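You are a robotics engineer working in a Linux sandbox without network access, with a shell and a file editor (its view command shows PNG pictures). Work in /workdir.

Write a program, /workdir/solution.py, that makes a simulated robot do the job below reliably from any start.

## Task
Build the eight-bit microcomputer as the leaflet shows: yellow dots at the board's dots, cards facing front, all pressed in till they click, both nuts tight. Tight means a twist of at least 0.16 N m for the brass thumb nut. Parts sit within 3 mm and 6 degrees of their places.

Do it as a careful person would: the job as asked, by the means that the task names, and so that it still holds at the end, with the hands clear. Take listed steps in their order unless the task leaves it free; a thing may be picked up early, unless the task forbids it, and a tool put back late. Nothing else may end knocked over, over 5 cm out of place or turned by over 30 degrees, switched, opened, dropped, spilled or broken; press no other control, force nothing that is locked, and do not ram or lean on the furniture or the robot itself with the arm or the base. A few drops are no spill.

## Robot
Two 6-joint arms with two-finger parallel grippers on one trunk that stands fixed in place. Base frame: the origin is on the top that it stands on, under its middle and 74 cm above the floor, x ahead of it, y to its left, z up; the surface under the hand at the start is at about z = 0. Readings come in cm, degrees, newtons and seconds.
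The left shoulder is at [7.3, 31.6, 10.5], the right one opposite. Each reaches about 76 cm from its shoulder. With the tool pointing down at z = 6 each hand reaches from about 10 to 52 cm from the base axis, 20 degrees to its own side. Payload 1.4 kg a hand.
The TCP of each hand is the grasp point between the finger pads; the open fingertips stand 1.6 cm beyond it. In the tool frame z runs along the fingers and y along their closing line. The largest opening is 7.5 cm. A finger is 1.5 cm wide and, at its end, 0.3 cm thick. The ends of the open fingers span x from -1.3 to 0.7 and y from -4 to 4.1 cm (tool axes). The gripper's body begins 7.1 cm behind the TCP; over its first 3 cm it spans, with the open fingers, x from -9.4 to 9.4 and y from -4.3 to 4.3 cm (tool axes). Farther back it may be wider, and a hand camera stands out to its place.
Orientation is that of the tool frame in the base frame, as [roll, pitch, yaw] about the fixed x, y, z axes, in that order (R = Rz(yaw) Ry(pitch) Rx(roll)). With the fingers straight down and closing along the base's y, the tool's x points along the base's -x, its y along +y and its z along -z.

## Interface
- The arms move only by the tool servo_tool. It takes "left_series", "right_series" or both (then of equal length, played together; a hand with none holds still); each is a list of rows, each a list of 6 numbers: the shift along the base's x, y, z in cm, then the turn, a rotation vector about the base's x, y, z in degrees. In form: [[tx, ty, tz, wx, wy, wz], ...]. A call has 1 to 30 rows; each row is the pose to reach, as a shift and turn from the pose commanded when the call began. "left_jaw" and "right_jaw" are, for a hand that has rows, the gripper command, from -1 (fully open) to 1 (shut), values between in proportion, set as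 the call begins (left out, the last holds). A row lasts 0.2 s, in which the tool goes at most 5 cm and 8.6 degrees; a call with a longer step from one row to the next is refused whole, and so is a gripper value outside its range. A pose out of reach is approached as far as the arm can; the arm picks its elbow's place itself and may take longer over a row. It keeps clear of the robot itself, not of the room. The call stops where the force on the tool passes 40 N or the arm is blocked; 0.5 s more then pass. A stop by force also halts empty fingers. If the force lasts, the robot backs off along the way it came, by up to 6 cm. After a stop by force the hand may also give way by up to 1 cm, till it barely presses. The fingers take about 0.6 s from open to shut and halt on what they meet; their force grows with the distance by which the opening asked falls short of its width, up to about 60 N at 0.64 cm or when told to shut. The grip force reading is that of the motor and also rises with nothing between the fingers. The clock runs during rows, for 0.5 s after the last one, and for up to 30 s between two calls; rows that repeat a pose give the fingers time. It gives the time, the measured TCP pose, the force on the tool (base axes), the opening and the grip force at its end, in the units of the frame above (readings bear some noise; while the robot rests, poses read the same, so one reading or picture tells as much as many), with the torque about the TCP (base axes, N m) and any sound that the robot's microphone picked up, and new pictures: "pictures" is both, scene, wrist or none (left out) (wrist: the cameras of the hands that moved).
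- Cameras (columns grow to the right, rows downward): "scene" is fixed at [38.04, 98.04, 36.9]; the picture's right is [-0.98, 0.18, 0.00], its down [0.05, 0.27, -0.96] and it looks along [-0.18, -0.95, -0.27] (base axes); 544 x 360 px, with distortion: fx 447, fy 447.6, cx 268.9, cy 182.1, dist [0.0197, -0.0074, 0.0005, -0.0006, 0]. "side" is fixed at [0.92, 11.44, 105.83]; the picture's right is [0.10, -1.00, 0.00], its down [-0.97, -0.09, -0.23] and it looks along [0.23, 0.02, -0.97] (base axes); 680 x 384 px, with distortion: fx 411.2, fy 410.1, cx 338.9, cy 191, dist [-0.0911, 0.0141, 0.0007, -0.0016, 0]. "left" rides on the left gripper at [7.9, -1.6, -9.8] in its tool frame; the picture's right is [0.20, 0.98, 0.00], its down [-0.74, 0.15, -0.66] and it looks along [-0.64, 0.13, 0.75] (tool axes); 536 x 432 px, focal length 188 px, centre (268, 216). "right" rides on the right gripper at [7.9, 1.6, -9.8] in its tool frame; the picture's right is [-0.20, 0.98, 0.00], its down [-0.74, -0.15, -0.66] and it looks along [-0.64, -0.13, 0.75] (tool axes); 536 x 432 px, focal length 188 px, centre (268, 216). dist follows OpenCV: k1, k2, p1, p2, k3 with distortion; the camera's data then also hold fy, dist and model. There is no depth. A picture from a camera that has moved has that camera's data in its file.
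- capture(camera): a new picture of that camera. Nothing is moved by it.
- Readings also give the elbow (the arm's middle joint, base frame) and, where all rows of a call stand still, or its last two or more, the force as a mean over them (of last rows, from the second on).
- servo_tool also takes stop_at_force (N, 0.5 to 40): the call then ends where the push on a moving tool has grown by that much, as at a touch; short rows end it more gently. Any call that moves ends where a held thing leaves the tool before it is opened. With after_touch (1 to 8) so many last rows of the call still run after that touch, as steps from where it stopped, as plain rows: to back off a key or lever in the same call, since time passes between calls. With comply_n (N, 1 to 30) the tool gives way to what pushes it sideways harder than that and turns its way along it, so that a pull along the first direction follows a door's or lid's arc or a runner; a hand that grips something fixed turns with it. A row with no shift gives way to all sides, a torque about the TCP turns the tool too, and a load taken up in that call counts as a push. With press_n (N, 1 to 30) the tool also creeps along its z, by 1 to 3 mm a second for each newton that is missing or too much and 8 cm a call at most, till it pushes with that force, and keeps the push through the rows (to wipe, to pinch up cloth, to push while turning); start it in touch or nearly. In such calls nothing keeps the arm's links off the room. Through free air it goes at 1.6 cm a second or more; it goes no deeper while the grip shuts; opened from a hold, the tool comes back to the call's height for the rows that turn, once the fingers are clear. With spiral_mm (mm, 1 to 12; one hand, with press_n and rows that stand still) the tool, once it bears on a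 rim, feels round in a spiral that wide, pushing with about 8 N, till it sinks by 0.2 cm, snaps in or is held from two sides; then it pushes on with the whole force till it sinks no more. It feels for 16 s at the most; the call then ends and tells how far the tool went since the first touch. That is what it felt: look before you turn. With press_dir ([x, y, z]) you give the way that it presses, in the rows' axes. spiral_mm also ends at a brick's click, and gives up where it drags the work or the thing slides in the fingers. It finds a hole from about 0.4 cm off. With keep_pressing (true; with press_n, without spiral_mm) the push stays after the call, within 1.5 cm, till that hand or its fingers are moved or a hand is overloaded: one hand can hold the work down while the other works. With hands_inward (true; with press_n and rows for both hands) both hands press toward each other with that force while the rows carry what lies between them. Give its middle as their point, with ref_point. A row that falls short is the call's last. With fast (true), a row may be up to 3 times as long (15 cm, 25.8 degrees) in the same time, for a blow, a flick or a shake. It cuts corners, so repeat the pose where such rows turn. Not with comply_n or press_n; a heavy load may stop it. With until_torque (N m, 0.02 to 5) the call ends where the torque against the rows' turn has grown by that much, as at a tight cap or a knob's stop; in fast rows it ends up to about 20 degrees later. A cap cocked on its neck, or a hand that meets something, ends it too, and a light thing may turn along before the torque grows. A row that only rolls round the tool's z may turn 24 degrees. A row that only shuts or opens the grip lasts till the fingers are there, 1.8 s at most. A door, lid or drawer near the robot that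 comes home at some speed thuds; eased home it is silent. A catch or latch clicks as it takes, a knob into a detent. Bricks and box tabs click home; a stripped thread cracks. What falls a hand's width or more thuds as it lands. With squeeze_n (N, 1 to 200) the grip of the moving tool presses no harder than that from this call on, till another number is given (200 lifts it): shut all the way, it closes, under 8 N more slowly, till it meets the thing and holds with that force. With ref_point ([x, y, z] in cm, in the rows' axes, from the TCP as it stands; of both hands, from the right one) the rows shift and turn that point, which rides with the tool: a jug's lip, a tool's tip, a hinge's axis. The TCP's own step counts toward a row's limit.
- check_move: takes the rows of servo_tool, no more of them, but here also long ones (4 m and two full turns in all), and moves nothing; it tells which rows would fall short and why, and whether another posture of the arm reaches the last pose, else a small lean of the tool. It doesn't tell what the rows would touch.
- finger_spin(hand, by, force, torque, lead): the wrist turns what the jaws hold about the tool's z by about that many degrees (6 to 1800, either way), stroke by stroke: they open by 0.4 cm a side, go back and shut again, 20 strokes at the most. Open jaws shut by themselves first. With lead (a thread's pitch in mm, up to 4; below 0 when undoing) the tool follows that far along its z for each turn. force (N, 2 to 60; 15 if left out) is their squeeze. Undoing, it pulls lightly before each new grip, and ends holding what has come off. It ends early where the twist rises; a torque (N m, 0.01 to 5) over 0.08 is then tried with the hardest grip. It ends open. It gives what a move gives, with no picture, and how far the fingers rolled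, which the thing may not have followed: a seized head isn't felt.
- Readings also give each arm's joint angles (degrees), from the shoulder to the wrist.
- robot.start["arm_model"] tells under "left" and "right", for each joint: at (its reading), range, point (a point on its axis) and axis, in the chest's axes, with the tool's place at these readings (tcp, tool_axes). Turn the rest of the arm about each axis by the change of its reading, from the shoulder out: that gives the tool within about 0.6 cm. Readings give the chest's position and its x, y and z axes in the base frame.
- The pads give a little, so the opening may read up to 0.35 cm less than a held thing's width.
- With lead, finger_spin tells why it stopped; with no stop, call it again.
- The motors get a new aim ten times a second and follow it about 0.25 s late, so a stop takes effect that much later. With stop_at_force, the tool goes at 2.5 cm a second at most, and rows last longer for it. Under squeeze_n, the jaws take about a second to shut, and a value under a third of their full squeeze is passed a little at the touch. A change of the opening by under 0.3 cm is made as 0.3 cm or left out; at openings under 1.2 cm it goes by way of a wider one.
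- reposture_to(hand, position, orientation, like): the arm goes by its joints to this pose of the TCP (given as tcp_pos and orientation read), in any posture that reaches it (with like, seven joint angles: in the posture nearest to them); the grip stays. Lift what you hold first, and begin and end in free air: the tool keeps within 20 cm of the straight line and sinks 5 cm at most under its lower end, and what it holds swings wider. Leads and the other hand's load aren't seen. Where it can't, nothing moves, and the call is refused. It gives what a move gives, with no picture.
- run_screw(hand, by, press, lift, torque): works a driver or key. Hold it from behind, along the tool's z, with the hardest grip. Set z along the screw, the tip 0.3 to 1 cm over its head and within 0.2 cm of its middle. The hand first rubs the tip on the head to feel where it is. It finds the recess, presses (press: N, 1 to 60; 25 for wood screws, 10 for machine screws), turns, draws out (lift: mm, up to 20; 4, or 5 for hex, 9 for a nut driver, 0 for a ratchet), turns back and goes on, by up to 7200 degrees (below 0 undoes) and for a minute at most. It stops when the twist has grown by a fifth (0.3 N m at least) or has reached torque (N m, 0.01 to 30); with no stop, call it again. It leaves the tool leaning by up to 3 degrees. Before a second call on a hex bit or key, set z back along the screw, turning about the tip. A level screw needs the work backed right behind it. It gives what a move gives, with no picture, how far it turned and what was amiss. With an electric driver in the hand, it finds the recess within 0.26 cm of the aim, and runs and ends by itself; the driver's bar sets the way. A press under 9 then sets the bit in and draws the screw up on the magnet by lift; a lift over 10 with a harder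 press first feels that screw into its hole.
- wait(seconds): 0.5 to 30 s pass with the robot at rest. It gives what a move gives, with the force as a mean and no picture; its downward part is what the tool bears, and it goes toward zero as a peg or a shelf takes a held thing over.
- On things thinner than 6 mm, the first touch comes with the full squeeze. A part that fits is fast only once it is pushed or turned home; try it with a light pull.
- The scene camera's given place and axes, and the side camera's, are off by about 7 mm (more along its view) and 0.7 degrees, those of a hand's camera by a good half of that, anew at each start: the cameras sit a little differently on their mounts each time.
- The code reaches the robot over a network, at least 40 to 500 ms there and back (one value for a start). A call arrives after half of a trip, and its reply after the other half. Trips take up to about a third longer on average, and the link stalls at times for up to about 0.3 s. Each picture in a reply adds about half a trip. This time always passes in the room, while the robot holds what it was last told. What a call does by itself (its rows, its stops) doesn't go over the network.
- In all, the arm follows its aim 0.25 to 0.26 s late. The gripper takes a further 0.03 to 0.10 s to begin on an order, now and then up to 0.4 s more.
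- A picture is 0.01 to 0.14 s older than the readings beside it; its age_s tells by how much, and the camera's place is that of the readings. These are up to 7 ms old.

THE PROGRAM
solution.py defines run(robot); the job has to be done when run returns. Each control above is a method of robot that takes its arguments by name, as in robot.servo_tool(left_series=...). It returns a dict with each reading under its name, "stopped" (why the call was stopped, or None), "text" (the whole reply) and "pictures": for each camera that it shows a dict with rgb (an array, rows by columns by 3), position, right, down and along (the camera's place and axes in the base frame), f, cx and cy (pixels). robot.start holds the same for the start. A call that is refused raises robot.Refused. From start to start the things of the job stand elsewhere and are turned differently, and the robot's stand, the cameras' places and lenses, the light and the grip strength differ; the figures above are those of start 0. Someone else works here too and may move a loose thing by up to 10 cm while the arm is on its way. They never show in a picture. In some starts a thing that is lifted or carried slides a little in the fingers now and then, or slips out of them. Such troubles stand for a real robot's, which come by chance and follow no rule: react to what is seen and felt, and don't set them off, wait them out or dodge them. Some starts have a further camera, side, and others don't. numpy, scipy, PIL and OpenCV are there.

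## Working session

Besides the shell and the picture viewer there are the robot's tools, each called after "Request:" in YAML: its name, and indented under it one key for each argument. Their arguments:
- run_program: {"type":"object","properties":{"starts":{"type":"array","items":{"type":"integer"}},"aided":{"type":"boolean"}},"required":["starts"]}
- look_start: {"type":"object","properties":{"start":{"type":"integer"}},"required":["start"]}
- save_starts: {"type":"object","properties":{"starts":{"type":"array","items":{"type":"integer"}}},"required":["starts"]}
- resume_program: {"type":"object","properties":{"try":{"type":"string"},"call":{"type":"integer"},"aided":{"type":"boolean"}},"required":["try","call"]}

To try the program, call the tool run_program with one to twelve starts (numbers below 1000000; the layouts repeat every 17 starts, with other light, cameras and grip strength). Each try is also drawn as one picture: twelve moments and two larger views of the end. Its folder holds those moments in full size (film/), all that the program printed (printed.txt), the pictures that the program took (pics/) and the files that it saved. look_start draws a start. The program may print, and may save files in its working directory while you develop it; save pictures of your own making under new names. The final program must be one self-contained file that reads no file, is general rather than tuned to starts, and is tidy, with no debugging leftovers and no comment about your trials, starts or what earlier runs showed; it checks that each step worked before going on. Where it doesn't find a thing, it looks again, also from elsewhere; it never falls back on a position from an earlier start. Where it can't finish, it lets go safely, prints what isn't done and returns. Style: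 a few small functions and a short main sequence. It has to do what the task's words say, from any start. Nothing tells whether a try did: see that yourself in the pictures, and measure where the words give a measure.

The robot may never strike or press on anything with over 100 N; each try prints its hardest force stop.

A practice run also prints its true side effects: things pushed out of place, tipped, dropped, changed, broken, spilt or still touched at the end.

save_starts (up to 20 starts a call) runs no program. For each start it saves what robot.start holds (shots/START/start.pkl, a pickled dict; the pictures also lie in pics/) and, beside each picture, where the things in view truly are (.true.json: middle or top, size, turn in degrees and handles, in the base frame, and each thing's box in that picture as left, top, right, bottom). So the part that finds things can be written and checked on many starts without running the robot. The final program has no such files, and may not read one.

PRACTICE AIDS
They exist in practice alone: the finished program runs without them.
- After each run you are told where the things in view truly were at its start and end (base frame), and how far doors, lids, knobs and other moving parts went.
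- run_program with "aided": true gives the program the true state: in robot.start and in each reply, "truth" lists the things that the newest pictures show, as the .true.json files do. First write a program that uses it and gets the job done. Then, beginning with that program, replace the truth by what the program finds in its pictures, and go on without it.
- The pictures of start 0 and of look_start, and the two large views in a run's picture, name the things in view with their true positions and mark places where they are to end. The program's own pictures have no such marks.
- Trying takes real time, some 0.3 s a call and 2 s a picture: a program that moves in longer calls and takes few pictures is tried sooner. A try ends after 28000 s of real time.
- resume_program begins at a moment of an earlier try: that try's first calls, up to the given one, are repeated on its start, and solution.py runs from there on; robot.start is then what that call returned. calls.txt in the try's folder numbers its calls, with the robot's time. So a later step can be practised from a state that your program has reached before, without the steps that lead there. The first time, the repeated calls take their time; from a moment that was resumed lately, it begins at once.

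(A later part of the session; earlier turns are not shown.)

View /tmp/m.png

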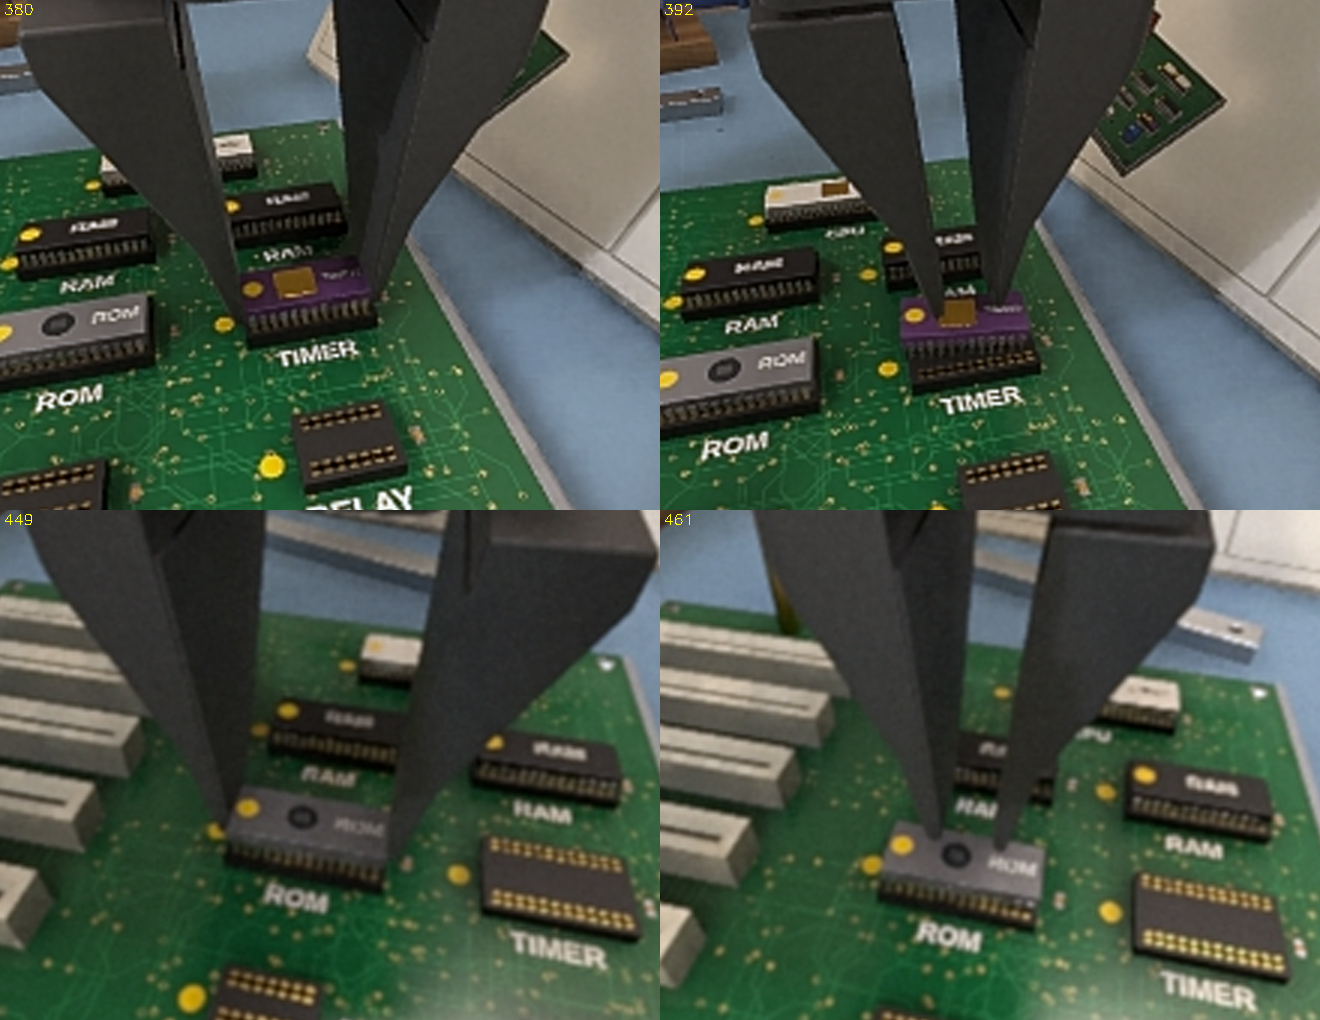

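```bash
cd /workdir && ls && wc -l src/*.py && cat build.sh && cat solution.py
```

```text
__pycache__
an1.py
an2.py
ba0.py
ba1.py
ba2.py
ba3.py
ba_in.pkl
ba_out.pkl
ba_out2.pkl
build.sh
clk.py
data.py
dev.py
dev_ctx4.py
e30.py
e31.py
edit.py
ev.py
fing.py
hv.py
hv2.py
hv3.py
kin.py
kreg.py
lan.py
layouts.pkl
lib.py
log.txt
mont.py
ortho.py
pics
plantest.py
prog.py
prog_028.py
prog_029.py
prog_030.py
prog_broken.py
prog_ctx3.py
prog_ctx7.py
rack.py
rack_ba.pkl
reach.py
runs
shots
show.py
solution.py
src
src_029b
start0
sv.py
sweep.pkl
t1.py
t10.py
t11.py
t12.py
t13.py
t14.py
t15.py
t16.py
t17.py
t18.py
t19.py
t2.py
t20.py
t21.py
t3.py
t4.py
t5.py
t6.py
t7.py
t8.py
t9.py
tr.py
tray.py
tray_ba.pkl
trk.py
v
xp.py
resume: call number = prefix calls + own calls (see calls.txt; _n is one more than own calls). Board moved 6.5cm was NOT flagged as side effect. After force stop cmd = measured pose.
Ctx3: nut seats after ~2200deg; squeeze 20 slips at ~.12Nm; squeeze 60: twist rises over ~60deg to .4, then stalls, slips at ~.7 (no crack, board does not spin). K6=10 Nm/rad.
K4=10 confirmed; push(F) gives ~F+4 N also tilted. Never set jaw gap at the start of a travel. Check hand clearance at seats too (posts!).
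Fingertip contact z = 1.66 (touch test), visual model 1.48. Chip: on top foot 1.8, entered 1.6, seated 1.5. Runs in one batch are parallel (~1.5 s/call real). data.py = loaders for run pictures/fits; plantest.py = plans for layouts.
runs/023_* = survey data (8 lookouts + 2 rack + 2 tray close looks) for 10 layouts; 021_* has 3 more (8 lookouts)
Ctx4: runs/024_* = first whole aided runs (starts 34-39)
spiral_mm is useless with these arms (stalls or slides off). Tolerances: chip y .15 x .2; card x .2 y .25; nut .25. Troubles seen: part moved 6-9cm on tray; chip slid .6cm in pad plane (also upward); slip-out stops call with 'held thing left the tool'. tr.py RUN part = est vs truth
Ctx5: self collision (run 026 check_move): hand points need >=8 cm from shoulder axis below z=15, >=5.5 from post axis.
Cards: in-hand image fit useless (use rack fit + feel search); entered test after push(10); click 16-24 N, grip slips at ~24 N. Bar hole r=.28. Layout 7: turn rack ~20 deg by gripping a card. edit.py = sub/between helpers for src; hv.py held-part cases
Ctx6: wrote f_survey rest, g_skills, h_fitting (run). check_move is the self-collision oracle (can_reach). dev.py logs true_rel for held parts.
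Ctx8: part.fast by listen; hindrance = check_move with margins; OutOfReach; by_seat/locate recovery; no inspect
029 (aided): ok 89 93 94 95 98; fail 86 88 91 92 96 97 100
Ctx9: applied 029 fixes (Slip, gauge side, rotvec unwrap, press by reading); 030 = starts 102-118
  102 src/a_geo.py
  175 src/b_vision.py
  142 src/c_kit.py
  244 src/d_arm.py
  182 src/e_bench.py
  226 src/f_survey.py
  210 src/g_skills.py
  271 src/h_fitting.py
 1552 total
#!/bin/sh
cd /workdir; cat src/*.py > prog.py
import sys; sys.path.insert(0,'/workdir')
from dev import *
def run(robot):
  try: prog.run(robot)
  except Exception: say(traceback.format_exc());print('crash')
  finally: finish()
```

```bash
cd /workdir && cat src/a_geo.py src/c_kit.py
```

```text
"""Builds the eight-bit microcomputer: seven chips, five cards, the hold-down bar and two nuts.

The arms' readings are too coarse for the fits, so each hand's camera matches solid models of the
kit to its pictures and steers the held part against the board in the same picture.
Lengths are in cm, angles in degrees, forces in N; poses are 4 x 4 matrices.
"""
import re
from collections import Counter, namedtuple
from contextlib import suppress
from copy import copy
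from itertools import product

import cv2
import numpy as np
from numpy.linalg import inv, norm
from scipy.optimize import linear_sum_assignment
from scipy.spatial.transform import Rotation


class Setback(Exception):
    """A step did not work out."""


class OutOfReach(Setback):
    """An arm fell short of its rows, so its commanded pose is no longer known."""


class Slip(Setback):
    """What the fingers held has left them."""


# ---------------------------------------------------------------- poses and solids

def pose(shift=(0, 0, 0), turn=(0, 0, 0)):
    T = np.eye(4)
    T[:3, :3] = cv2.Rodrigues(np.radians(np.array(turn, float)))[0]
    T[:3, 3] = shift
    return T


def flat(x, y, yaw=0, z=0):
    """A pose, or an array of poses, turned about the vertical."""
    x, y, c, s, z, one = np.broadcast_arrays(x, y, np.cos(np.radians(yaw)), np.sin(np.radians(yaw)), z, 1.0)
    nil = 0 * one
    return np.stack([c, -s, nil, x, s, c, nil, y, nil, nil, one, z, nil, nil, nil, one], -1).reshape(*x.shape, 4, 4)


def up(height):
    return pose([0, 0, height])


def split(T):
    """Shift and rotation vector of a pose."""
    return np.r_[T[:3, 3], Rotation.from_matrix(T[:3, :3]).as_rotvec(degrees=True)]


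def yaw_of(T):
    return np.degrees(np.arctan2(T[1, 0], T[0, 0]))


def apply(T, points):
    return np.asarray(points, float) @ T[:3, :3].T + T[:3, 3]


def unit(v):
    return v / (norm(v, axis=-1, keepdims=True) + 1e-9)


def grid(*axes):
    return np.stack(np.meshgrid(*axes, indexing="ij"), -1).reshape(-1, len(axes)).astype(float)


def steps(reach, step):
    return step * np.arange(-round(reach / step), round(reach / step) + 1)


def around(T, reach, step, turns=(0,)):
    """Poses beside T, within reach of it either way and turned about the vertical."""
    x, y, yaw = grid(steps(reach, step), steps(reach, step), turns).T
    return flat(T[0, 3] + x, T[1, 3] + y, yaw) @ flat(-T[0, 3], -T[1, 3]) @ T


def prism(ring, low, high, colour):
    """A convex solid: its lower ring of corners, its upper one and its colour."""
    return np.c_[ring, np.full(len(ring), low)], np.c_[ring, np.full(len(ring), high)], colour


def box(x, y, length, width, low, high, colour=(0, 0, 0)):
    ring = np.array([[-1, -1], [1, -1], [1, 1], [-1, 1]]) * [length / 2, width / 2]
    return prism(ring + [x, y], low, high, colour)


def disc(x, y, radius, low, high, colour, sides=10, twist=0):
    angle = np.radians(np.arange(sides) * 360 / sides + twist)
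    ring = np.c_[np.cos(angle), np.sin(angle)] * radius * (1 + 3.3 / sides ** 2)
    return prism(ring + [x, y], low, high, colour)


def moved(solids, T):
    return [(apply(T, low), apply(T, high), colour) for low, high, colour in solids]


# ---------------------------------------------------------------- the kit, as the leaflet shows it

GREEN, BLACK, IVORY, YELLOW = (44, 83, 51), (50, 45, 40), (165, 152, 127), (207, 180, 70)
STEEL, BRASS, GOLD, WOOD = (135, 133, 130), (125, 90, 30), (170, 130, 65), (115, 80, 52)
BEIGE, FINGER = (178, 163, 146), (55, 52, 50)
PCB_TOP, SOCKET_TOP, SLOT_TOP, SHOULDER, STUD_TOP = 1.4, 1.83, 2.6, 8.0, 9.8
SLOT_X, POST_Y, TRAY_FLOOR, RACK_FLOOR = -6.2, 8.2, 0.4, 0.8
# name, colour, the body's length, width and top; the socket's x, y, length, width and contact row
CHIPS = [("processor", (202, 187, 159), 5.2, 1.53, 0.8, 5.8, 6.2, 5.35, 2.05, 0.762),
         ("first memory chip", BLACK, 3.7, 1.38, 0.8, 3.0, 2.2, 3.83, 2.05, 0.762),
         ("second memory chip", BLACK, 3.7, 1.38, 0.8, 8.8, 2.2, 3.83, 2.05, 0.762),
         ("window chip", (122, 114, 112), 3.7, 1.52, 0.8, 3.0, -1.8, 3.83, 2.05, 0.762),
         ("timer", (111, 65, 100), 3.17, 1.53, 0.8, 8.8, -1.8, 3.32, 2.05, 0.762),
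         ("clock", SILVER, 2.0, 1.4, 0.9, 3.0, -6.0, 2.06, 1.33, 0.381),
         ("relay", (43, 66, 120), 2.0, 1.5, 1.9, 8.8, -6.0, 2.06, 1.57, 0.508)]
# name, colour, the slot's y
CARDS = [("red card", (110, 40, 36), 5.2), ("yellow card", (160, 122, 31), 2.6), ("blue card", (44, 57, 90), 0),
         ("white card", (150, 135, 120), -2.6), ("black card", (41, 37, 34), -5.2)]
# How far the mouth of its seat lies above a part's place, how far it must sink under what light push to have entered,
# its play, and a spot beside the mouth (with its height) on which it can be set to learn how it sits in the hand.
Seating = namedtuple("Seating", "depth entry nudge play rest")
SEATING = {"chip": Seating(0.36, 0.065, 8, 0.13, (0.5, 0, 0)), "card": Seating(0.8, 0.11, 10, 0.22, (1.2, 0, 0)),
           "bar": Seating(1.8, 0.25, 2, 0.22, (0.6, 0, 0)), "nut": Seating(0.8, 0.15, 2, 0.2, (0, 2.8, -0.8))}
TIGHT = 0.42
FINGERTIP = np.array([0.07, 0, 1.66])


def hold(height, yaw, tilt, back=0):
    """The tool in a part's frame: fingertips at that height, tilted about their closing line."""
    lift = 0.3 * abs(np.sin(np.radians(tilt)))
    return flat(0, 0, yaw, height + lift) @ pose([-back, 0, 0], [0, 180 + tilt, 0]) @ pose(-FINGERTIP)


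class Thing:
    """Something with a shape, whose pose is kept relative to its host: a stand, a hand or the table."""

    def __init__(self, name, solids, colour, step=0.3):
        self.name, self.solids, self.colour, self.step = name, solids, colour, step
        self.model, self.looks = Model(solids, step), {}
        self.host = self.local = None
        corners = [np.vstack(solid[:2]) for solid in solids]
        self.lows, self.highs = np.array([c.min(0) for c in corners]), np.array([c.max(0) for c in corners])

    @property
    def pose(self):
        return self.local if self.host is None else self.host.pose @ self.local

    def put(self, T, host=None):
        self.host, self.local = host, T if host is None else inv(host.pose) @ T

    def likeness(self, image, hidden, poses, ground=TABLE, grain=None):
        if (ground, grain) not in self.looks:
            self.looks[ground, grain] = swatches(self.solids, grain or 2 * self.step, ground)
        return likeness(image, hidden, self.looks[ground, grain], poses)

    def distance(self, points):
        local = apply(inv(self.pose), points)[:, None]
        return np.maximum(self.lows - local, local - self.highs).max(2).min(1)


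class Part(Thing):
    """A thing to be fitted: its seat on the board, how it goes in and how it is held."""

    def __init__(self, name, kind, solids, seat, width, height, yaws, turns=(0,)):
        super().__init__(name, solids, solids[0][2], {"chip": 0.1, "card": 0.2}.get(kind, 0.16))
        self.kind, self.seat, self.width, self.height, self.yaws, self.turns = kind, seat, width, height, yaws, turns
        self.depth, self.entry, self.nudge, self.play, self.rest, self.clicks = *SEATING[kind], kind in ("chip", "card")
        self.top, self.mark = self.highs[:, 2].max(), solids[1][1].mean(0)
        self.source, self.chosen, self.failed, self.landings = None, [], Counter(), 0
        self.fast = self.done = False

    def slack(self, rise):
        """How freely a fit may shift and turn it while it lies at rest."""
        lean = {"card": 3, "bar": 1}.get(self.kind, 0.1)
        return 0.5, 0.5, rise, lean, 0.1, 0.01 if self.kind == "nut" else 4

    def pads(self):
        """While it is held: an upright frame on the part, at the fingertips, with y along their closing line."""
        tips = inv(self.local) @ pose(FINGERTIP)
        return flat(*tips[:2, 3], np.degrees(np.arctan2(-tips[0, 1], tips[1, 1])), self.height)


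class Rack(Thing):
    """The block in which the cards stand, in any order. They hide most of it, so their colours count too."""

    def __init__(self, cards):
        super().__init__("rack", [box(0, 0, 11.2, 21.2, 0, 1.6, WOOD)], WOOD)
        self.cards, self.home = cards, None
        self.slots = flat(0, steps(8.4, 4.2), 0, RACK_FLOOR) @ pose(turn=[2.3, 0, 0])

    def tabs(self, image, hidden, poses):
        """The likeness of each card that is still to be taken, in each slot, at each pose of the rack."""
        places = (poses @ self.slots[:, None]).reshape(-1, 4, 4)
        return np.reshape([card.likeness(image, hidden, places, None) for card in self.cards if card.host in (None, self)],
                          (-1, len(self.slots), len(poses)))

    def likeness(self, image, hidden, poses, *_):
        tabs = self.tabs(image, hidden, poses).max(1)
        return (super().likeness(image, hidden, poses) ** 3 * tabs.prod(0)) ** (1 / (3 + len(tabs)))


def make_board():
    solids = [box(0, 0, 25.6, 19.2, 1.14, 1.18, STEEL), box(0, 0, 24.55, 18.35, 1.18, PCB_TOP, GREEN)]
    solids += [box(SLOT_X, y, 7.65, 1.21, PCB_TOP, SLOT_TOP, IVORY) for _, _, y in CARDS]
    for *_, x, y, length, width, row in CHIPS:
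        solids += [box(x, y, length, width, PCB_TOP, SOCKET_TOP, BLACK),
                   disc(x - length / 2 - 0.51, y, 0.255, PCB_TOP, PCB_TOP + 0.01, YELLOW, 8)]
        solids += [box(x, y + s * row, length - 0.31, 0.38, SOCKET_TOP, SOCKET_TOP + 0.01, GOLD) for s in (-1, 1)]
    for y in (POST_Y, -POST_Y):
        solids += [disc(SLOT_X, y, 0.42, PCB_TOP, SHOULDER, BRASS, 6, 30),
                   disc(SLOT_X, y, 0.2, SHOULDER, STUD_TOP, STEEL, 8)]
    return Thing("board", solids, GREEN)


def make_tray():
    solids = [box(0, 0, 17.8, 25.8, 0, TRAY_FLOOR, BEIGE)]
    for s in (-1, 1):
        solids += [box(s * 8.75, 0, 0.3, 25.8, TRAY_FLOOR, 0.95, BEIGE), box(0, s * 12.75, 17.2, 0.3, TRAY_FLOOR, 0.95, BEIGE)]
    return Thing("tray", solids, BEIGE)


def make_parts():
    """The parts in the leaflet's order. A part's frame stands at the middle of its underside."""
    parts = []
    for name, colour, length, width, top, x, y, *_ in CHIPS:
        solids = [box(0, 0, length, width, 0.4, top, colour), disc(0.33 - length / 2, 0, 0.25, top, top + 0.01, YELLOW)]
        if name in ("processor", "timer"):
            solids.append(box(-0.2, 0, 1, 0.95, top, top + 0.03, GOLD))
        parts.append(Part(name, "chip", solids, flat(x, y, 0, SOCKET_TOP - 0.36), length,
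                          max(0.42, top - 0.9), (90, -90)))
    for name, colour, y in CARDS:
        solids = [box(0, 0, 9.2, 0.16, 0.8, 6.1, colour), box(0, 0, 4.2, 0.8, 5.2, 6.2, colour),
                  box(0, 0, 6.4, 0.16, 0, 0.8, GOLD)]
        parts.append(Part(name, "card", solids, flat(SLOT_X, y, 0, SLOT_TOP - 0.8), 0.8, 4.9, (0, 180)))
    solids = [box(0, 0, 1.8, 18.6, 0, 1, SILVER)] + [disc(0, y, 0.28, 1, 1.01, BLACK, 20) for y in (POST_Y, -POST_Y)]
    parts.append(Part("bar", "bar", solids, flat(SLOT_X, 0, 0, SHOULDER), 1.8, 0.3, (90, -90), (0, 180)))
    for name, y in (("back nut", POST_Y), ("front nut", -POST_Y)):
        solids = [disc(0, 0, 1.17, 0.5, 1.3, (155, 112, 36), 16), disc(0, 0, 0.22, 1.3, 1.31, BLACK, 8)]
        parts.append(Part(name, "nut", solids, flat(SLOT_X, y, 0, SHOULDER + 1), 2.34, 0.45, range(0, 360, 30), range(0, 360, 15)))
    return parts
```

```bash
cd /workdir && cat src/d_arm.py
```

```text
# ---------------------------------------------------------------- the arms

SHOULDERS = {"left": np.array([6, 30, 10.5]), "right": np.array([6, -30, 10.5])}
MOUNTS = {"left": pose([7.9, -1.6, -9.8], [-34.37, -27.97, 74.67]),
          "right": pose([7.9, 1.6, -9.8], [-29.58, -36.22, 96.78])}
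LINKS = np.array([[2, 0, 0], [0, 0, 26.4], [-6, 0, 24.5], [0, 0, 7.4], [0, 0, 0], [4.4, 16.63, 0]])
AXES, FLANGE = np.eye(3)[[2, 1, 1, 1, 0, 1]], pose(turn=[-90, 0, 0])
LOWEST, HIGHEST = np.array([-140, -88, 22, -88, 15, -118]), np.array([140, 118, 175, 88, 165, 118])
# How far a joint trails its command by friction, either way, and by weight; its stiffness in N cm a degree.
FRICTION, DROOP = np.array([0.48, 1.35, 0.85, 0.7, 0.65, 0.8]), np.array([0, 0, -0.5, -0.15, 0, 0])
STIFFNESS = np.radians([8000, 8000, 8000, 1000, 1000, 1000])


def chain(side, q):
    """The frames of the six joints and of the tool."""
    frames = [pose(SHOULDERS[side])]
    for axis, link, angle in zip(AXES, LINKS, q):
        frames.append(frames[-1] @ pose(turn=axis * angle) @ pose(link))
    return frames[:6] + [frames[6] @ FLANGE]


def joints_for(side, T):
    """The joint angles for tool poses."""
    wrist = T[..., :3, :] @ [-4.4, 0, -16.63, 1] - SHOULDERS[side]
    swing = np.arctan2(wrist[..., 1], wrist[..., 0])
    back = Rotation.from_rotvec(-swing.reshape(-1, 1) * AXES[0]).as_matrix().reshape(*swing.shape, 3, 3)
    M = back @ T[..., :3, :3] @ FLANGE[:3, :3].T
    pitch = np.arctan2(-M[..., 0, 1], -M[..., 2, 1]) + np.pi
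    r, z = norm(wrist[..., :2], axis=-1) - 2 - 7.4 * np.sin(pitch), wrist[..., 2] - 7.4 * np.cos(pitch)
    upper, fore = 26.4, np.hypot(6, 24.5)
    bend = np.arccos(np.clip((r * r + z * z - upper ** 2 - fore ** 2) / (2 * upper * fore), -1, 1))
    shoulder = np.arctan2(r, z) - np.arctan2(fore * np.sin(bend), upper + fore * np.cos(bend))
    elbow = bend + np.arctan2(6, 24.5)
    return np.degrees(np.stack([swing, shoulder, elbow, pitch - shoulder - elbow, np.arccos(np.clip(M[..., 1, 1], -1, 1)),
                                np.arctan2(M[..., 1, 0], -M[..., 1, 2])], -1))


def room(q):
    """How far joint angles stay inside their limits."""
    return (np.minimum(q - LOWEST, HIGHEST - q) / [1, 1, 2, 1, 1, 1]).min(-1)


def levers(side, q, point):
    """Each joint's torque for a downward unit force at a point of the tool."""
    *joints, tool = chain(side, q)
    return np.array([-np.cross(T[:3, :3] @ axis, apply(tool, point) - T[:3, 3])[2] for T, axis in zip(joints, AXES)])


def fingers(gap, bulk=0.0):
    def ring(s, x0, x1, y0, y1, z):
        return np.array([[x, s * (gap / 2 + y), z] for x, y in ((x0, y0), (x1, y0), (x1, y1), (x0, y1))])[::s]
    return [(ring(s, -4.5, 0.61 + bulk / 5, 0.18, 1.31 + bulk, -3), ring(s, -0.56, 0.71, -0.02, 0.2, 1.48), FINGER)
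            for s in (1, -1)]


class Arm:
    """One arm with its camera. Its pose is what the readings tell, set right by the errors learnt so far."""

    def __init__(self, robot, side, errors):
        self.robot, self.side, self.mount = robot, side, MOUNTS[side]
        self.errors, self.bias = errors, np.zeros(6)
        self.held, self.work, self.gain = None, None, np.float32(1)
        self.note(robot.start)
        self.aim = self.read

    def note(self, reply):
        T = pose(reply[self.side + "_tcp_pos"])
        T[:3, :3] = Rotation.from_euler("xyz", reply[self.side + "_orientation"], degrees=True).as_matrix()
        self.read, self.gap = joints_for(self.side, T), reply[self.side + "_finger_gap"]
        self.force, self.twist = reply[self.side + "_ft_force"][2], reply[self.side + "_wrist_torque"][2]
        self.listen(reply)

    def listen(self, reply):
        """A click tells that the part at work has gone home, a pop that it has come out again."""
        heard = reply["text"].partition("heard:")[2]
        if self.work and self.work.clicks and re.search("snap|click|pop", heard):
            self.work.fast = "pop" not in heard

    def skew(self, q, errors):
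        """True joint angles less their readings: offsets, and sag under the hand's weight."""
        return errors[:6] + np.r_[0, errors[6:], 0] * levers(self.side, q, [-4.4, 0, -13]) / 30

    @property
    def pose(self):
        return self.tool_at(self.read)

    @property
    def camera(self):
        return self.pose @ self.mount

    def tool_at(self, q):
        return chain(self.side, q + self.skew(q, self.errors))[-1]

    def solve(self, T):
        """The joint readings at which the tool truly has this pose."""
        q = joints_for(self.side, T)
        return q - self.skew(q - self.skew(q, self.errors), self.errors)

    def strain(self, T, lift):
        """What it costs to work at these tool poses and lift from them; endless where it can't be done."""
        spare = np.minimum(*(room(joints_for(self.side, up(z) @ T) - self.errors[:6]) for z in (0, lift)))
        return np.where(spare > 3, np.maximum(10 - spare, 0) ** 2 * 0.6, np.inf)

    def series(self, aims):
        """The rows that take the command on through these joint readings."""
        now, *poses = (chain(self.side, q)[-1] for q in [self.aim, *aims])
        rows = [np.zeros(6)]
        for T in poses:
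            turn = split(T @ inv(now))[3:]
            turn = min((turn, turn - 360 * unit(turn)), key=lambda way: norm(way - rows[-1][3:]))
            rows.append(np.r_[T[:3, 3] - now[:3, 3], turn])
        return {self.side + "_series": np.array(rows[1:]).tolist()}

    def hindrance(self, T):
        """What it costs that the robot's body or a joint's end is near at a tool pose; endless where it is in the way."""
        shifts = [(0, 0, -0.6), (1, 0, -1.3), (0, 1, -1.3), (-1, 0, -1.3), (0, -1, -1.3)]
        near = [self.solve(pose(shift) @ T) + DROOP for shift in shifts]
        aims = [*np.linspace(self.aim, self.solve(up(4) @ T), 7)[1:], *near]
        text = self.robot.check_move(**self.series(np.clip(aims, LOWEST + 1, HIGHEST - 1)))["text"]
        short = [int(row) for rows in re.findall(r"short: row ([\d, ]+)", text) for row in rows.split(",")]
        return np.inf if 7 in short else 12 * (sum(row > 7 for row in short) + np.sum(room(np.array(near)) < 2))

    def play(self, aims, **options):
        """Commands these joint readings, one to a row."""
        aims, text = np.clip(aims, LOWEST + 0.3, HIGHEST - 0.3), ""
        for batch in np.split(aims, range(24, len(aims), 24)):
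            reply = self.robot.servo_tool(**self.series(batch), **options)
            self.aim, text = batch[-1], text + reply["text"]
            self.note(reply)
            if reply["stopped"]:
                self.aim = self.read
                if "until_torque" in options and "torque" in reply["stopped"]:
                    return
                raise (Slip if "left the tool" in reply["stopped"] else Setback)("the %s arm was %s" % (self.side, reply["stopped"]))
            if self.held and self.gap < self.held.width - 0.4:
                raise Slip("the %s slipped out" % self.held.name)
        if "out of reach" in text:
            raise OutOfReach("the %s arm fell short" % self.side)

    def resync(self):
        """Makes the commanded pose known again; for free air only."""
        T = chain(self.side, self.read)[-1]
        angles = Rotation.from_matrix(T[:3, :3]).as_euler("xyz", degrees=True)
        with suppress(self.robot.Refused):
            reply = self.robot.reposture_to(hand=self.side, position=T[:3, 3].tolist(), orientation=angles.tolist())
            self.aim, self.bias = self.read, np.zeros(6)
            self.note(reply)

    def between(self, a, b, pace):
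        A, B = chain(self.side, a)[-1], chain(self.side, b)[-1]
        count = int(max(norm(B[:3, 3] - A[:3, 3]) * 1.2 / pace, np.abs(b - a).max() / pace / 1.5,
                        norm(split(B @ inv(A))[3:]) / pace / 1.5)) + 1
        return list(np.linspace(a, b, count + 1)[1:])

    def follow(self, path, pace=3, **options):
        """Moves through joint readings, with the command ahead of each joint by its friction."""
        last, lead, aims = self.read, self.aim - self.read - DROOP, [self.aim]
        for goal in path:
            for q in self.between(last, goal, pace):
                lead = np.clip(lead + 10 * (q - last), -FRICTION, FRICTION)
                aims += self.between(aims[-1], q + DROOP + lead, 3.6)
                last = q
        self.play(aims[1:] + aims[-1:], **options)

    def travel(self, path):
        """Follows a path through free air, where falling a little short does no harm."""
        try:
            self.follow(path)
        except OutOfReach:
            self.resync()

    def go(self, T, pace=1.5, **options):
        """Moves the tool along a straight line."""
        start = self.pose
        step = split(inv(start) @ T)
        count = int(max(norm(step[:3]), norm(step[3:]) / 3) / pace) + 1
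        self.follow([self.solve(start @ pose(step[:3] * k / count, step[3:] * k / count))
                     for k in range(1, count + 1)], pace, **options)

    def downward(self, T):
        return self.solve(up(-0.5) @ T) - self.solve(up(0.5) @ T)

    def settle(self, T, point, within):
        """Brings a point of the tool exactly to its place at T, by short run-ups from above."""
        goal, down = self.solve(T), self.downward(T)
        way = np.where(down < 0, -1, 1)
        for attempt in range(10):
            miss = apply(self.pose, point) - apply(T, point)
            if attempt and norm(miss * [1, 1, 0.4]) < within * (1 + attempt / 10) and norm(split(inv(T) @ self.pose)[3:]) < 1:
                break
            if attempt:
                self.bias = self.bias + np.clip((goal - self.read) / min(attempt, 2), -1.5, 1.5)
            if np.abs(self.bias).max() > 3:
                self.bias = np.zeros(6)
                raise Setback("something is in the %s arm's way" % self.side)
            end = goal + DROOP + way * FRICTION + self.bias
            back = end - way * (2 * FRICTION + 0.7) - 0.3 * down
            self.play(self.between(self.aim, back, 2) + list(np.linspace(back, end, 5)) + [end])

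    def lower(self, depth):
        """Goes on straight down from a settled pose; what it meets is pressed only lightly."""
        end = self.aim + self.solve(up(-depth) @ self.pose) - self.read
        self.play(list(np.linspace(self.aim, end, int(depth / 0.25) + 2)[1:]) + [end])

    def push(self, force, point=FINGERTIP):
        """Presses straight down on what the tool touches, with nothing to the sides; 0 lets the arm go slack."""
        torque = force * levers(self.side, self.read, point)
        end = self.read + DROOP + torque / STIFFNESS + (force > 0) * np.clip(self.downward(self.pose) * 5, -1, 1) * FRICTION
        self.play(self.between(self.aim, end, 0.7) + [end])

    def jaws(self, gap, squeeze=200):
        self.play([self.aim] * (7 if gap == 0 else 4), squeeze_n=squeeze, **{self.side + "_jaw": 1 - min(gap, 7.5) / 3.75})

    def snap(self):
        reply = self.robot.capture(camera=self.side)
        self.image = reply["pictures"][self.side]["rgb"] * self.gain
        self.listen(reply)

    def hidden(self, solids=()):
        """The pixels that the hand, and these solids in its frame, cover."""
        mask = np.zeros((432, 536), np.uint8)
        mask[FREE_ROWS:] = 1
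        for low, high, _ in moved(fingers(self.gap, 0.5) + list(solids), inv(self.mount)):
            cv2.fillConvexPoly(mask, cv2.convexHull(pixels(np.vstack([low, high])).round().astype(np.int32)), 1)
        return cv2.dilate(mask, np.ones((5, 5), np.uint8))

    def calibrate(self, views):
        """Learns the camera's colour cast from the blue table, and its seat from where it shows the fingers."""
        colours = np.array([view.image[:FREE_ROWS:3, ::3] for view in views]).reshape(-1, 3)
        blueness = (colours[:, 2] + 20) / (colours[:, 0] + 20)
        self.gain = np.float32(TABLE / np.median(colours[blueness > np.percentile(blueness, 75)], 0))
        image = np.mean([view.image for view in views], 0) * self.gain
        model, nothing = Model(fingers(self.gap), 0.15), np.zeros(image.shape[:2], np.uint8)
        fits = [track(image, nothing, model, inv(self.mount) @ flat(x, y), (0.3, 0.3, 0.3, 0.05, 0.05, 0.05), WIDE)
                for x, y in grid(steps(0.6, 0.6), steps(0.6, 0.6))]
        self.mount = inv(max(fits, key=lambda fit: fit[1])[0])
        for view in views:
            view.image, view.mount = view.image * self.gain, self.mount

    def lowest(self):
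        """The height of the fingertips' lowest corner."""
        return apply(self.pose, grid([-0.56, 0.71], [-self.gap / 2, self.gap / 2], FINGERTIP[2:]))[:, 2].min()
```

```bash
cd /workdir && cat src/h_fitting.py
```

```text
# ---------------------------------------------------------------- fitting

# Where a part is tried in turn, in units of its play: along the way it may slide in the pads, and along their closing line.
FEELING = [(0, 0), (0, 0), (1, 0), (-1, 0), (0, 1), (0, -1), (2, 0), (-2, 0), (1, 1), (-1, -1), (1, -1), (-1, 1), (3, 0), (-3, 0)]


def look_at_board(bench, arm, reach=0):
    arm.snap()
    if not bench.see_stand(arm, bench.board, reach) and not bench.see_stand(arm, bench.board, 3):
        raise Setback("the board is not where it was")
    if arm.held:
        bench.see_held(arm)


def offset_from(bench, part, T):
    """Where a part is from a pose on the board."""
    return (inv(bench.board.pose) @ part.pose)[:3, 3] - T[:3, 3]


def land(bench, arm, T, height, within):
    """Steers the held part to that height over a pose on the board and lets it down lightly."""
    part = arm.held
    arm.go(bench.board.pose @ up(height + 0.7) @ T @ inv(part.local), 1)
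    look_at_board(bench, arm)
    for _ in range(4):
        arm.settle(bench.board.pose @ up(height) @ T @ inv(part.local), part.local[:3, 3], within / 2)
        look_at_board(bench, arm)
        if norm(offset_from(bench, part, T)[:2]) < within:
            break
    arm.lower(offset_from(bench, part, T)[2] + 0.6)
    arm.push(part.nudge, part.local[:3, 3])
    look_at_board(bench, arm)
    return offset_from(bench, part, T)


def lift(arm, height):
    arm.push(0)
    arm.go(up(height) @ arm.pose, 1)


def gauge(bench, arm, mouth):
    """Sets the held part on solid ground beside its seat, which tells how high it sits in the fingers."""
    part = arm.held
    rests = [pose(np.multiply(part.rest, [side, -np.sign(mouth[1, 3]), 1])) @ mouth for side in (1, -1)]
    rest = min(rests, key=lambda T: arm.hindrance(bench.board.pose @ T @ inv(part.local)))
    arm.go(bench.board.pose @ up(1.3 - part.rest[2]) @ rest @ inv(part.local), 1)
    error = land(bench, arm, rest, 0.6, 0.2)[2]
    if abs(error) > 0.85:
        raise Setback("the %s sits badly in the fingers" % part.name)
    correct_height(arm, part, -error)
    lift(arm, 1 - part.rest[2])


def insert(bench, arm, part):
    """Steers the held part over its seat and feels about till it has entered; gives the seat."""
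    seat = part.seat @ easiest(bench, arm, part, bench.board.pose @ part.seat, part.depth + 1.5)
    mouth, gauged = up(part.depth) @ seat, None
    hover(bench, arm, bench.board.pose @ mouth @ inv(part.local), 2.5)
    look_at_board(bench, arm, 3)
    for _ in range(8):
        if gauged is None:
            gauge(bench, arm, mouth)
            gauged = part.local
        aside = (mouth @ part.pads())[:3, :2] @ FEELING[part.landings % len(FEELING)] * part.play
        part.landings += 1
        miss = land(bench, arm, pose(aside) @ mouth, 0.3, 0.09)
        slid = max(norm((part.local - gauged)[:3, 3]) - 0.1, 0)
        if part.fast or (miss[2] < -part.entry - slid * (slid > 0.1) and norm(miss[:2]) < 0.45):
            return seat
        gauged = None if slid > 0.1 else gauged
        lift(arm, 0.8 - min(miss[2], 0))
    raise Setback("the %s does not enter" % part.name)


def press_home(arm, part, point, most):
    """Presses harder and harder till it clicks, or the arm feels that much."""
    for force in range(10, most + 8, 3):
        arm.push(force, point)
        if part.fast or arm.force > most:
            break
    arm.push(0)


def press_top(bench, arm, part):
    """Presses on the middle of a part that stands in its seat, with the lower corners of the fingertips."""
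    corner = min(([x, 0, FINGERTIP[2]] for x in (-0.56, 0.71)), key=lambda point: apply(arm.pose, point)[2])
    arm.jaws(np.clip(part.width / 2 - 0.4, 0, 1.2))
    for _ in range(3):
        look_at_board(bench, arm)
        above = apply(bench.board.pose @ part.seat, [0, 0, part.top + part.depth + 0.2])
        T = pose(above - apply(arm.pose, corner)) @ arm.pose
        if norm(T[:3, 3] - arm.pose[:3, 3]) < 0.15:
            break
        arm.settle(T, corner, 0.08)
    arm.lower(0.95)
    press_home(arm, part, corner, 29)
    arm.go(up(1.5) @ arm.pose, 1)
    if not part.fast:
        raise Setback("the %s did not click" % part.name)


def strokes(bench, part):
    """The arm, and the tool poses in the board's frame, for the longest clockwise stroke on a nut."""
    options = []
    for arm in bench.arms:
        for tilt in range(-35, 36, 5):
            tools = np.array([part.seat @ hold(0.5, -yaw, tilt) for yaw in range(0, 720, 6)])
            free = room(joints_for(arm.side, bench.board.pose @ up(0.5) @ tools) - arm.errors[:6]) > 5
            for run in np.split(np.arange(len(free)), np.flatnonzero(~free)):
                if len(run) > 6:
                    options.append((min(len(run), 38) * 0.9 ** (abs(tilt) / 5), arm, tools[run[1:38]]))
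    for limit in (1, np.inf):
        for _, arm, tools in sorted(options, key=lambda option: -option[0]):
            if all(hindrance(bench, arm, part, bench.board.pose @ T) < limit for T in [*tools[::6], tools[-1]]):
                return arm, tools
    raise Setback("no arm can turn the %s" % part.name)


def tighten(bench, part):
    """Runs a nut down stroke by stroke, till the wrist feels well over the twist that is asked."""
    arm, tools = strokes(bench, part)
    hover(bench, arm, bench.board.pose @ tools[0], 2)
    arm.jaws(3.6)
    look_at_board(bench, arm, 3)
    for _ in range(4000 // (6 * len(tools)) + 3):
        arm.settle(bench.board.pose @ tools[0], FINGERTIP, 0.1)
        look_at_board(bench, arm)
        path = [arm.solve(bench.board.pose @ T) for T in tools]
        arm.follow(path[:1])
        arm.jaws(0, 50)
        part.fast = abs(arm.gap - part.width) < 0.3
        if not part.fast:
            raise Setback("the %s is not on its stud" % part.name)
        with suppress(Slip):
            arm.follow(path[1:], until_torque=0.25)
            for q in path[np.argmin(norm(np.array(path) - arm.read, axis=1)) + 1:]:
                if arm.twist < TIGHT:
                    arm.follow([q])
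        tight = arm.twist >= TIGHT
        arm.push(0)
        arm.jaws(3.6)
        if tight:
            return arm.go(up(1.8) @ arm.pose, 1)
        arm.follow(path[np.argmin(norm(np.array(path) - arm.read, axis=1))::-1])
    raise Setback("the %s does not get tight" % part.name)


def place(bench, arm, part):
    """Puts the held part into its seat and presses it home: through the grip, then from above."""
    seat = insert(bench, arm, part)
    if part.kind == "bar":
        arm.lower(offset_from(bench, part, seat)[2] + 0.4)
        arm.push(part.nudge, part.local[:3, 3])
        if offset_from(bench, part, seat)[2] > 0.35:
            raise Setback("the bar does not go down")
    if part.clicks and not part.fast:
        press_home(arm, part, part.local[:3, 3], 15 if part.kind == "chip" else 25)
    let_go(arm, bench.board)
    part.local = seat
    if part.clicks and not part.fast:
        press_top(bench, arm, part)


def fit(bench, part):
    if not part.fast and part.host not in bench.arms:
        fetch(bench, part)
    if not part.fast:
        place(bench, part.host, part)
    part.host, part.local = bench.board, part.seat
    if part.kind == "nut":
        tighten(bench, part)
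    part.done = True


# ---------------------------------------------------------------- the job

def back_off(bench, arm):
    """Frees a hand and lifts it; a part that has slipped from its fingers lies somewhere below."""
    if arm.held and (arm.held.fast or arm.gap < arm.held.width - 0.4):
        arm.held.put(arm.held.pose)
        arm.held = None
    with suppress(OutOfReach):
        if not arm.held and arm.gap < 6:
            arm.jaws(arm.gap + 1.2)
        if arm.lowest() < 14:
            arm.follow(bench.rise(arm, arm.read, arm.lowest() + 3.5), 1)
    arm.resync()


def by_seat(bench, part):
    """Looks whether a part that was last known near its seat lies in it or close by."""
    last = part.host, part.local
    if norm((part.pose - bench.board.pose @ part.seat)[:2, 3]) < 5:
        view = look_toward(bench, (bench.board.pose @ part.seat)[:3, 3], 17)
        bench.see_stand(view, bench.board, 3)
        part.host, part.local = bench.board, up(0.5 * part.depth) @ part.seat
        if bench.see_part(view, part, 1.5, 0.5 * part.depth):
            if part.kind == "card":
                part.local = up(0.5 * part.depth) @ part.seat
            return True
    part.host, part.local = last
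    return False


def locate(bench, part):
    """Finds a part again that is not where it was thought to be."""
    if part.kind != "chip" and part.host is not bench.rack and by_seat(bench, part):
        return
    if part.kind == "bar":
        part.put(flat(*part.pose[:2, 3], yaw_of(part.pose)))
        find(bench, part)
    elif part.kind == "card":
        if part.host is None:
            part.host, part.local = part.source
        find(bench, part.host)
    else:
        nearby = part.pose[:3, 3] * [1, 1, 0] + [[0, 0, 0], *grid([-6, 6], [-6, 6], [0])]
        find_loose(bench, [part], [*nearby, *apply(bench.tray.pose, OVER_TRAY[:2])])


def recover(bench, part, attempt):
    """After a setback, finds out again where things are, and has the part ready for a new try."""
    for arm in bench.arms:
        back_off(bench, arm)
    part.failed.update(part.chosen)
    if part.fast:
        part.host, part.local = bench.board, part.seat
        find(bench, bench.board)
    elif part.host in bench.arms:
        find(bench, bench.board)
        if part.source[0] is not bench.board and (part.kind != "card" or attempt == 4):
            set_down(bench, part.host, *part.source)
    else:
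        locate(bench, part)


def persist(bench, part):
    """Fits a part, with a few new tries where something goes wrong."""
    for arm in bench.arms:
        arm.work = part
    for attempt in range(7):
        try:
            if attempt:
                recover(bench, part, attempt)
            return fit(bench, part)
        except Setback as setback:
            last = setback
    raise last


def withdraw(bench):
    """Puts back what is still held and takes both hands clear."""
    for arm in bench.arms:
        back_off(bench, arm)
        if arm.held:
            set_down(bench, arm, *arm.held.source)
    bench.make_way()


def run(robot):
    bench = Bench(robot)
    try:
        survey(bench)
        for part in bench.parts:
            persist(bench, part)
    except (Setback, robot.Refused) as setback:
        print("Stopped: %s. Not fitted: %s." % (setback, ", ".join(part.name for part in bench.parts if not part.done)))
    try:
        withdraw(bench)
    except (Setback, robot.Refused) as setback:
        print("The hands are not parked: %s." % setback)
```

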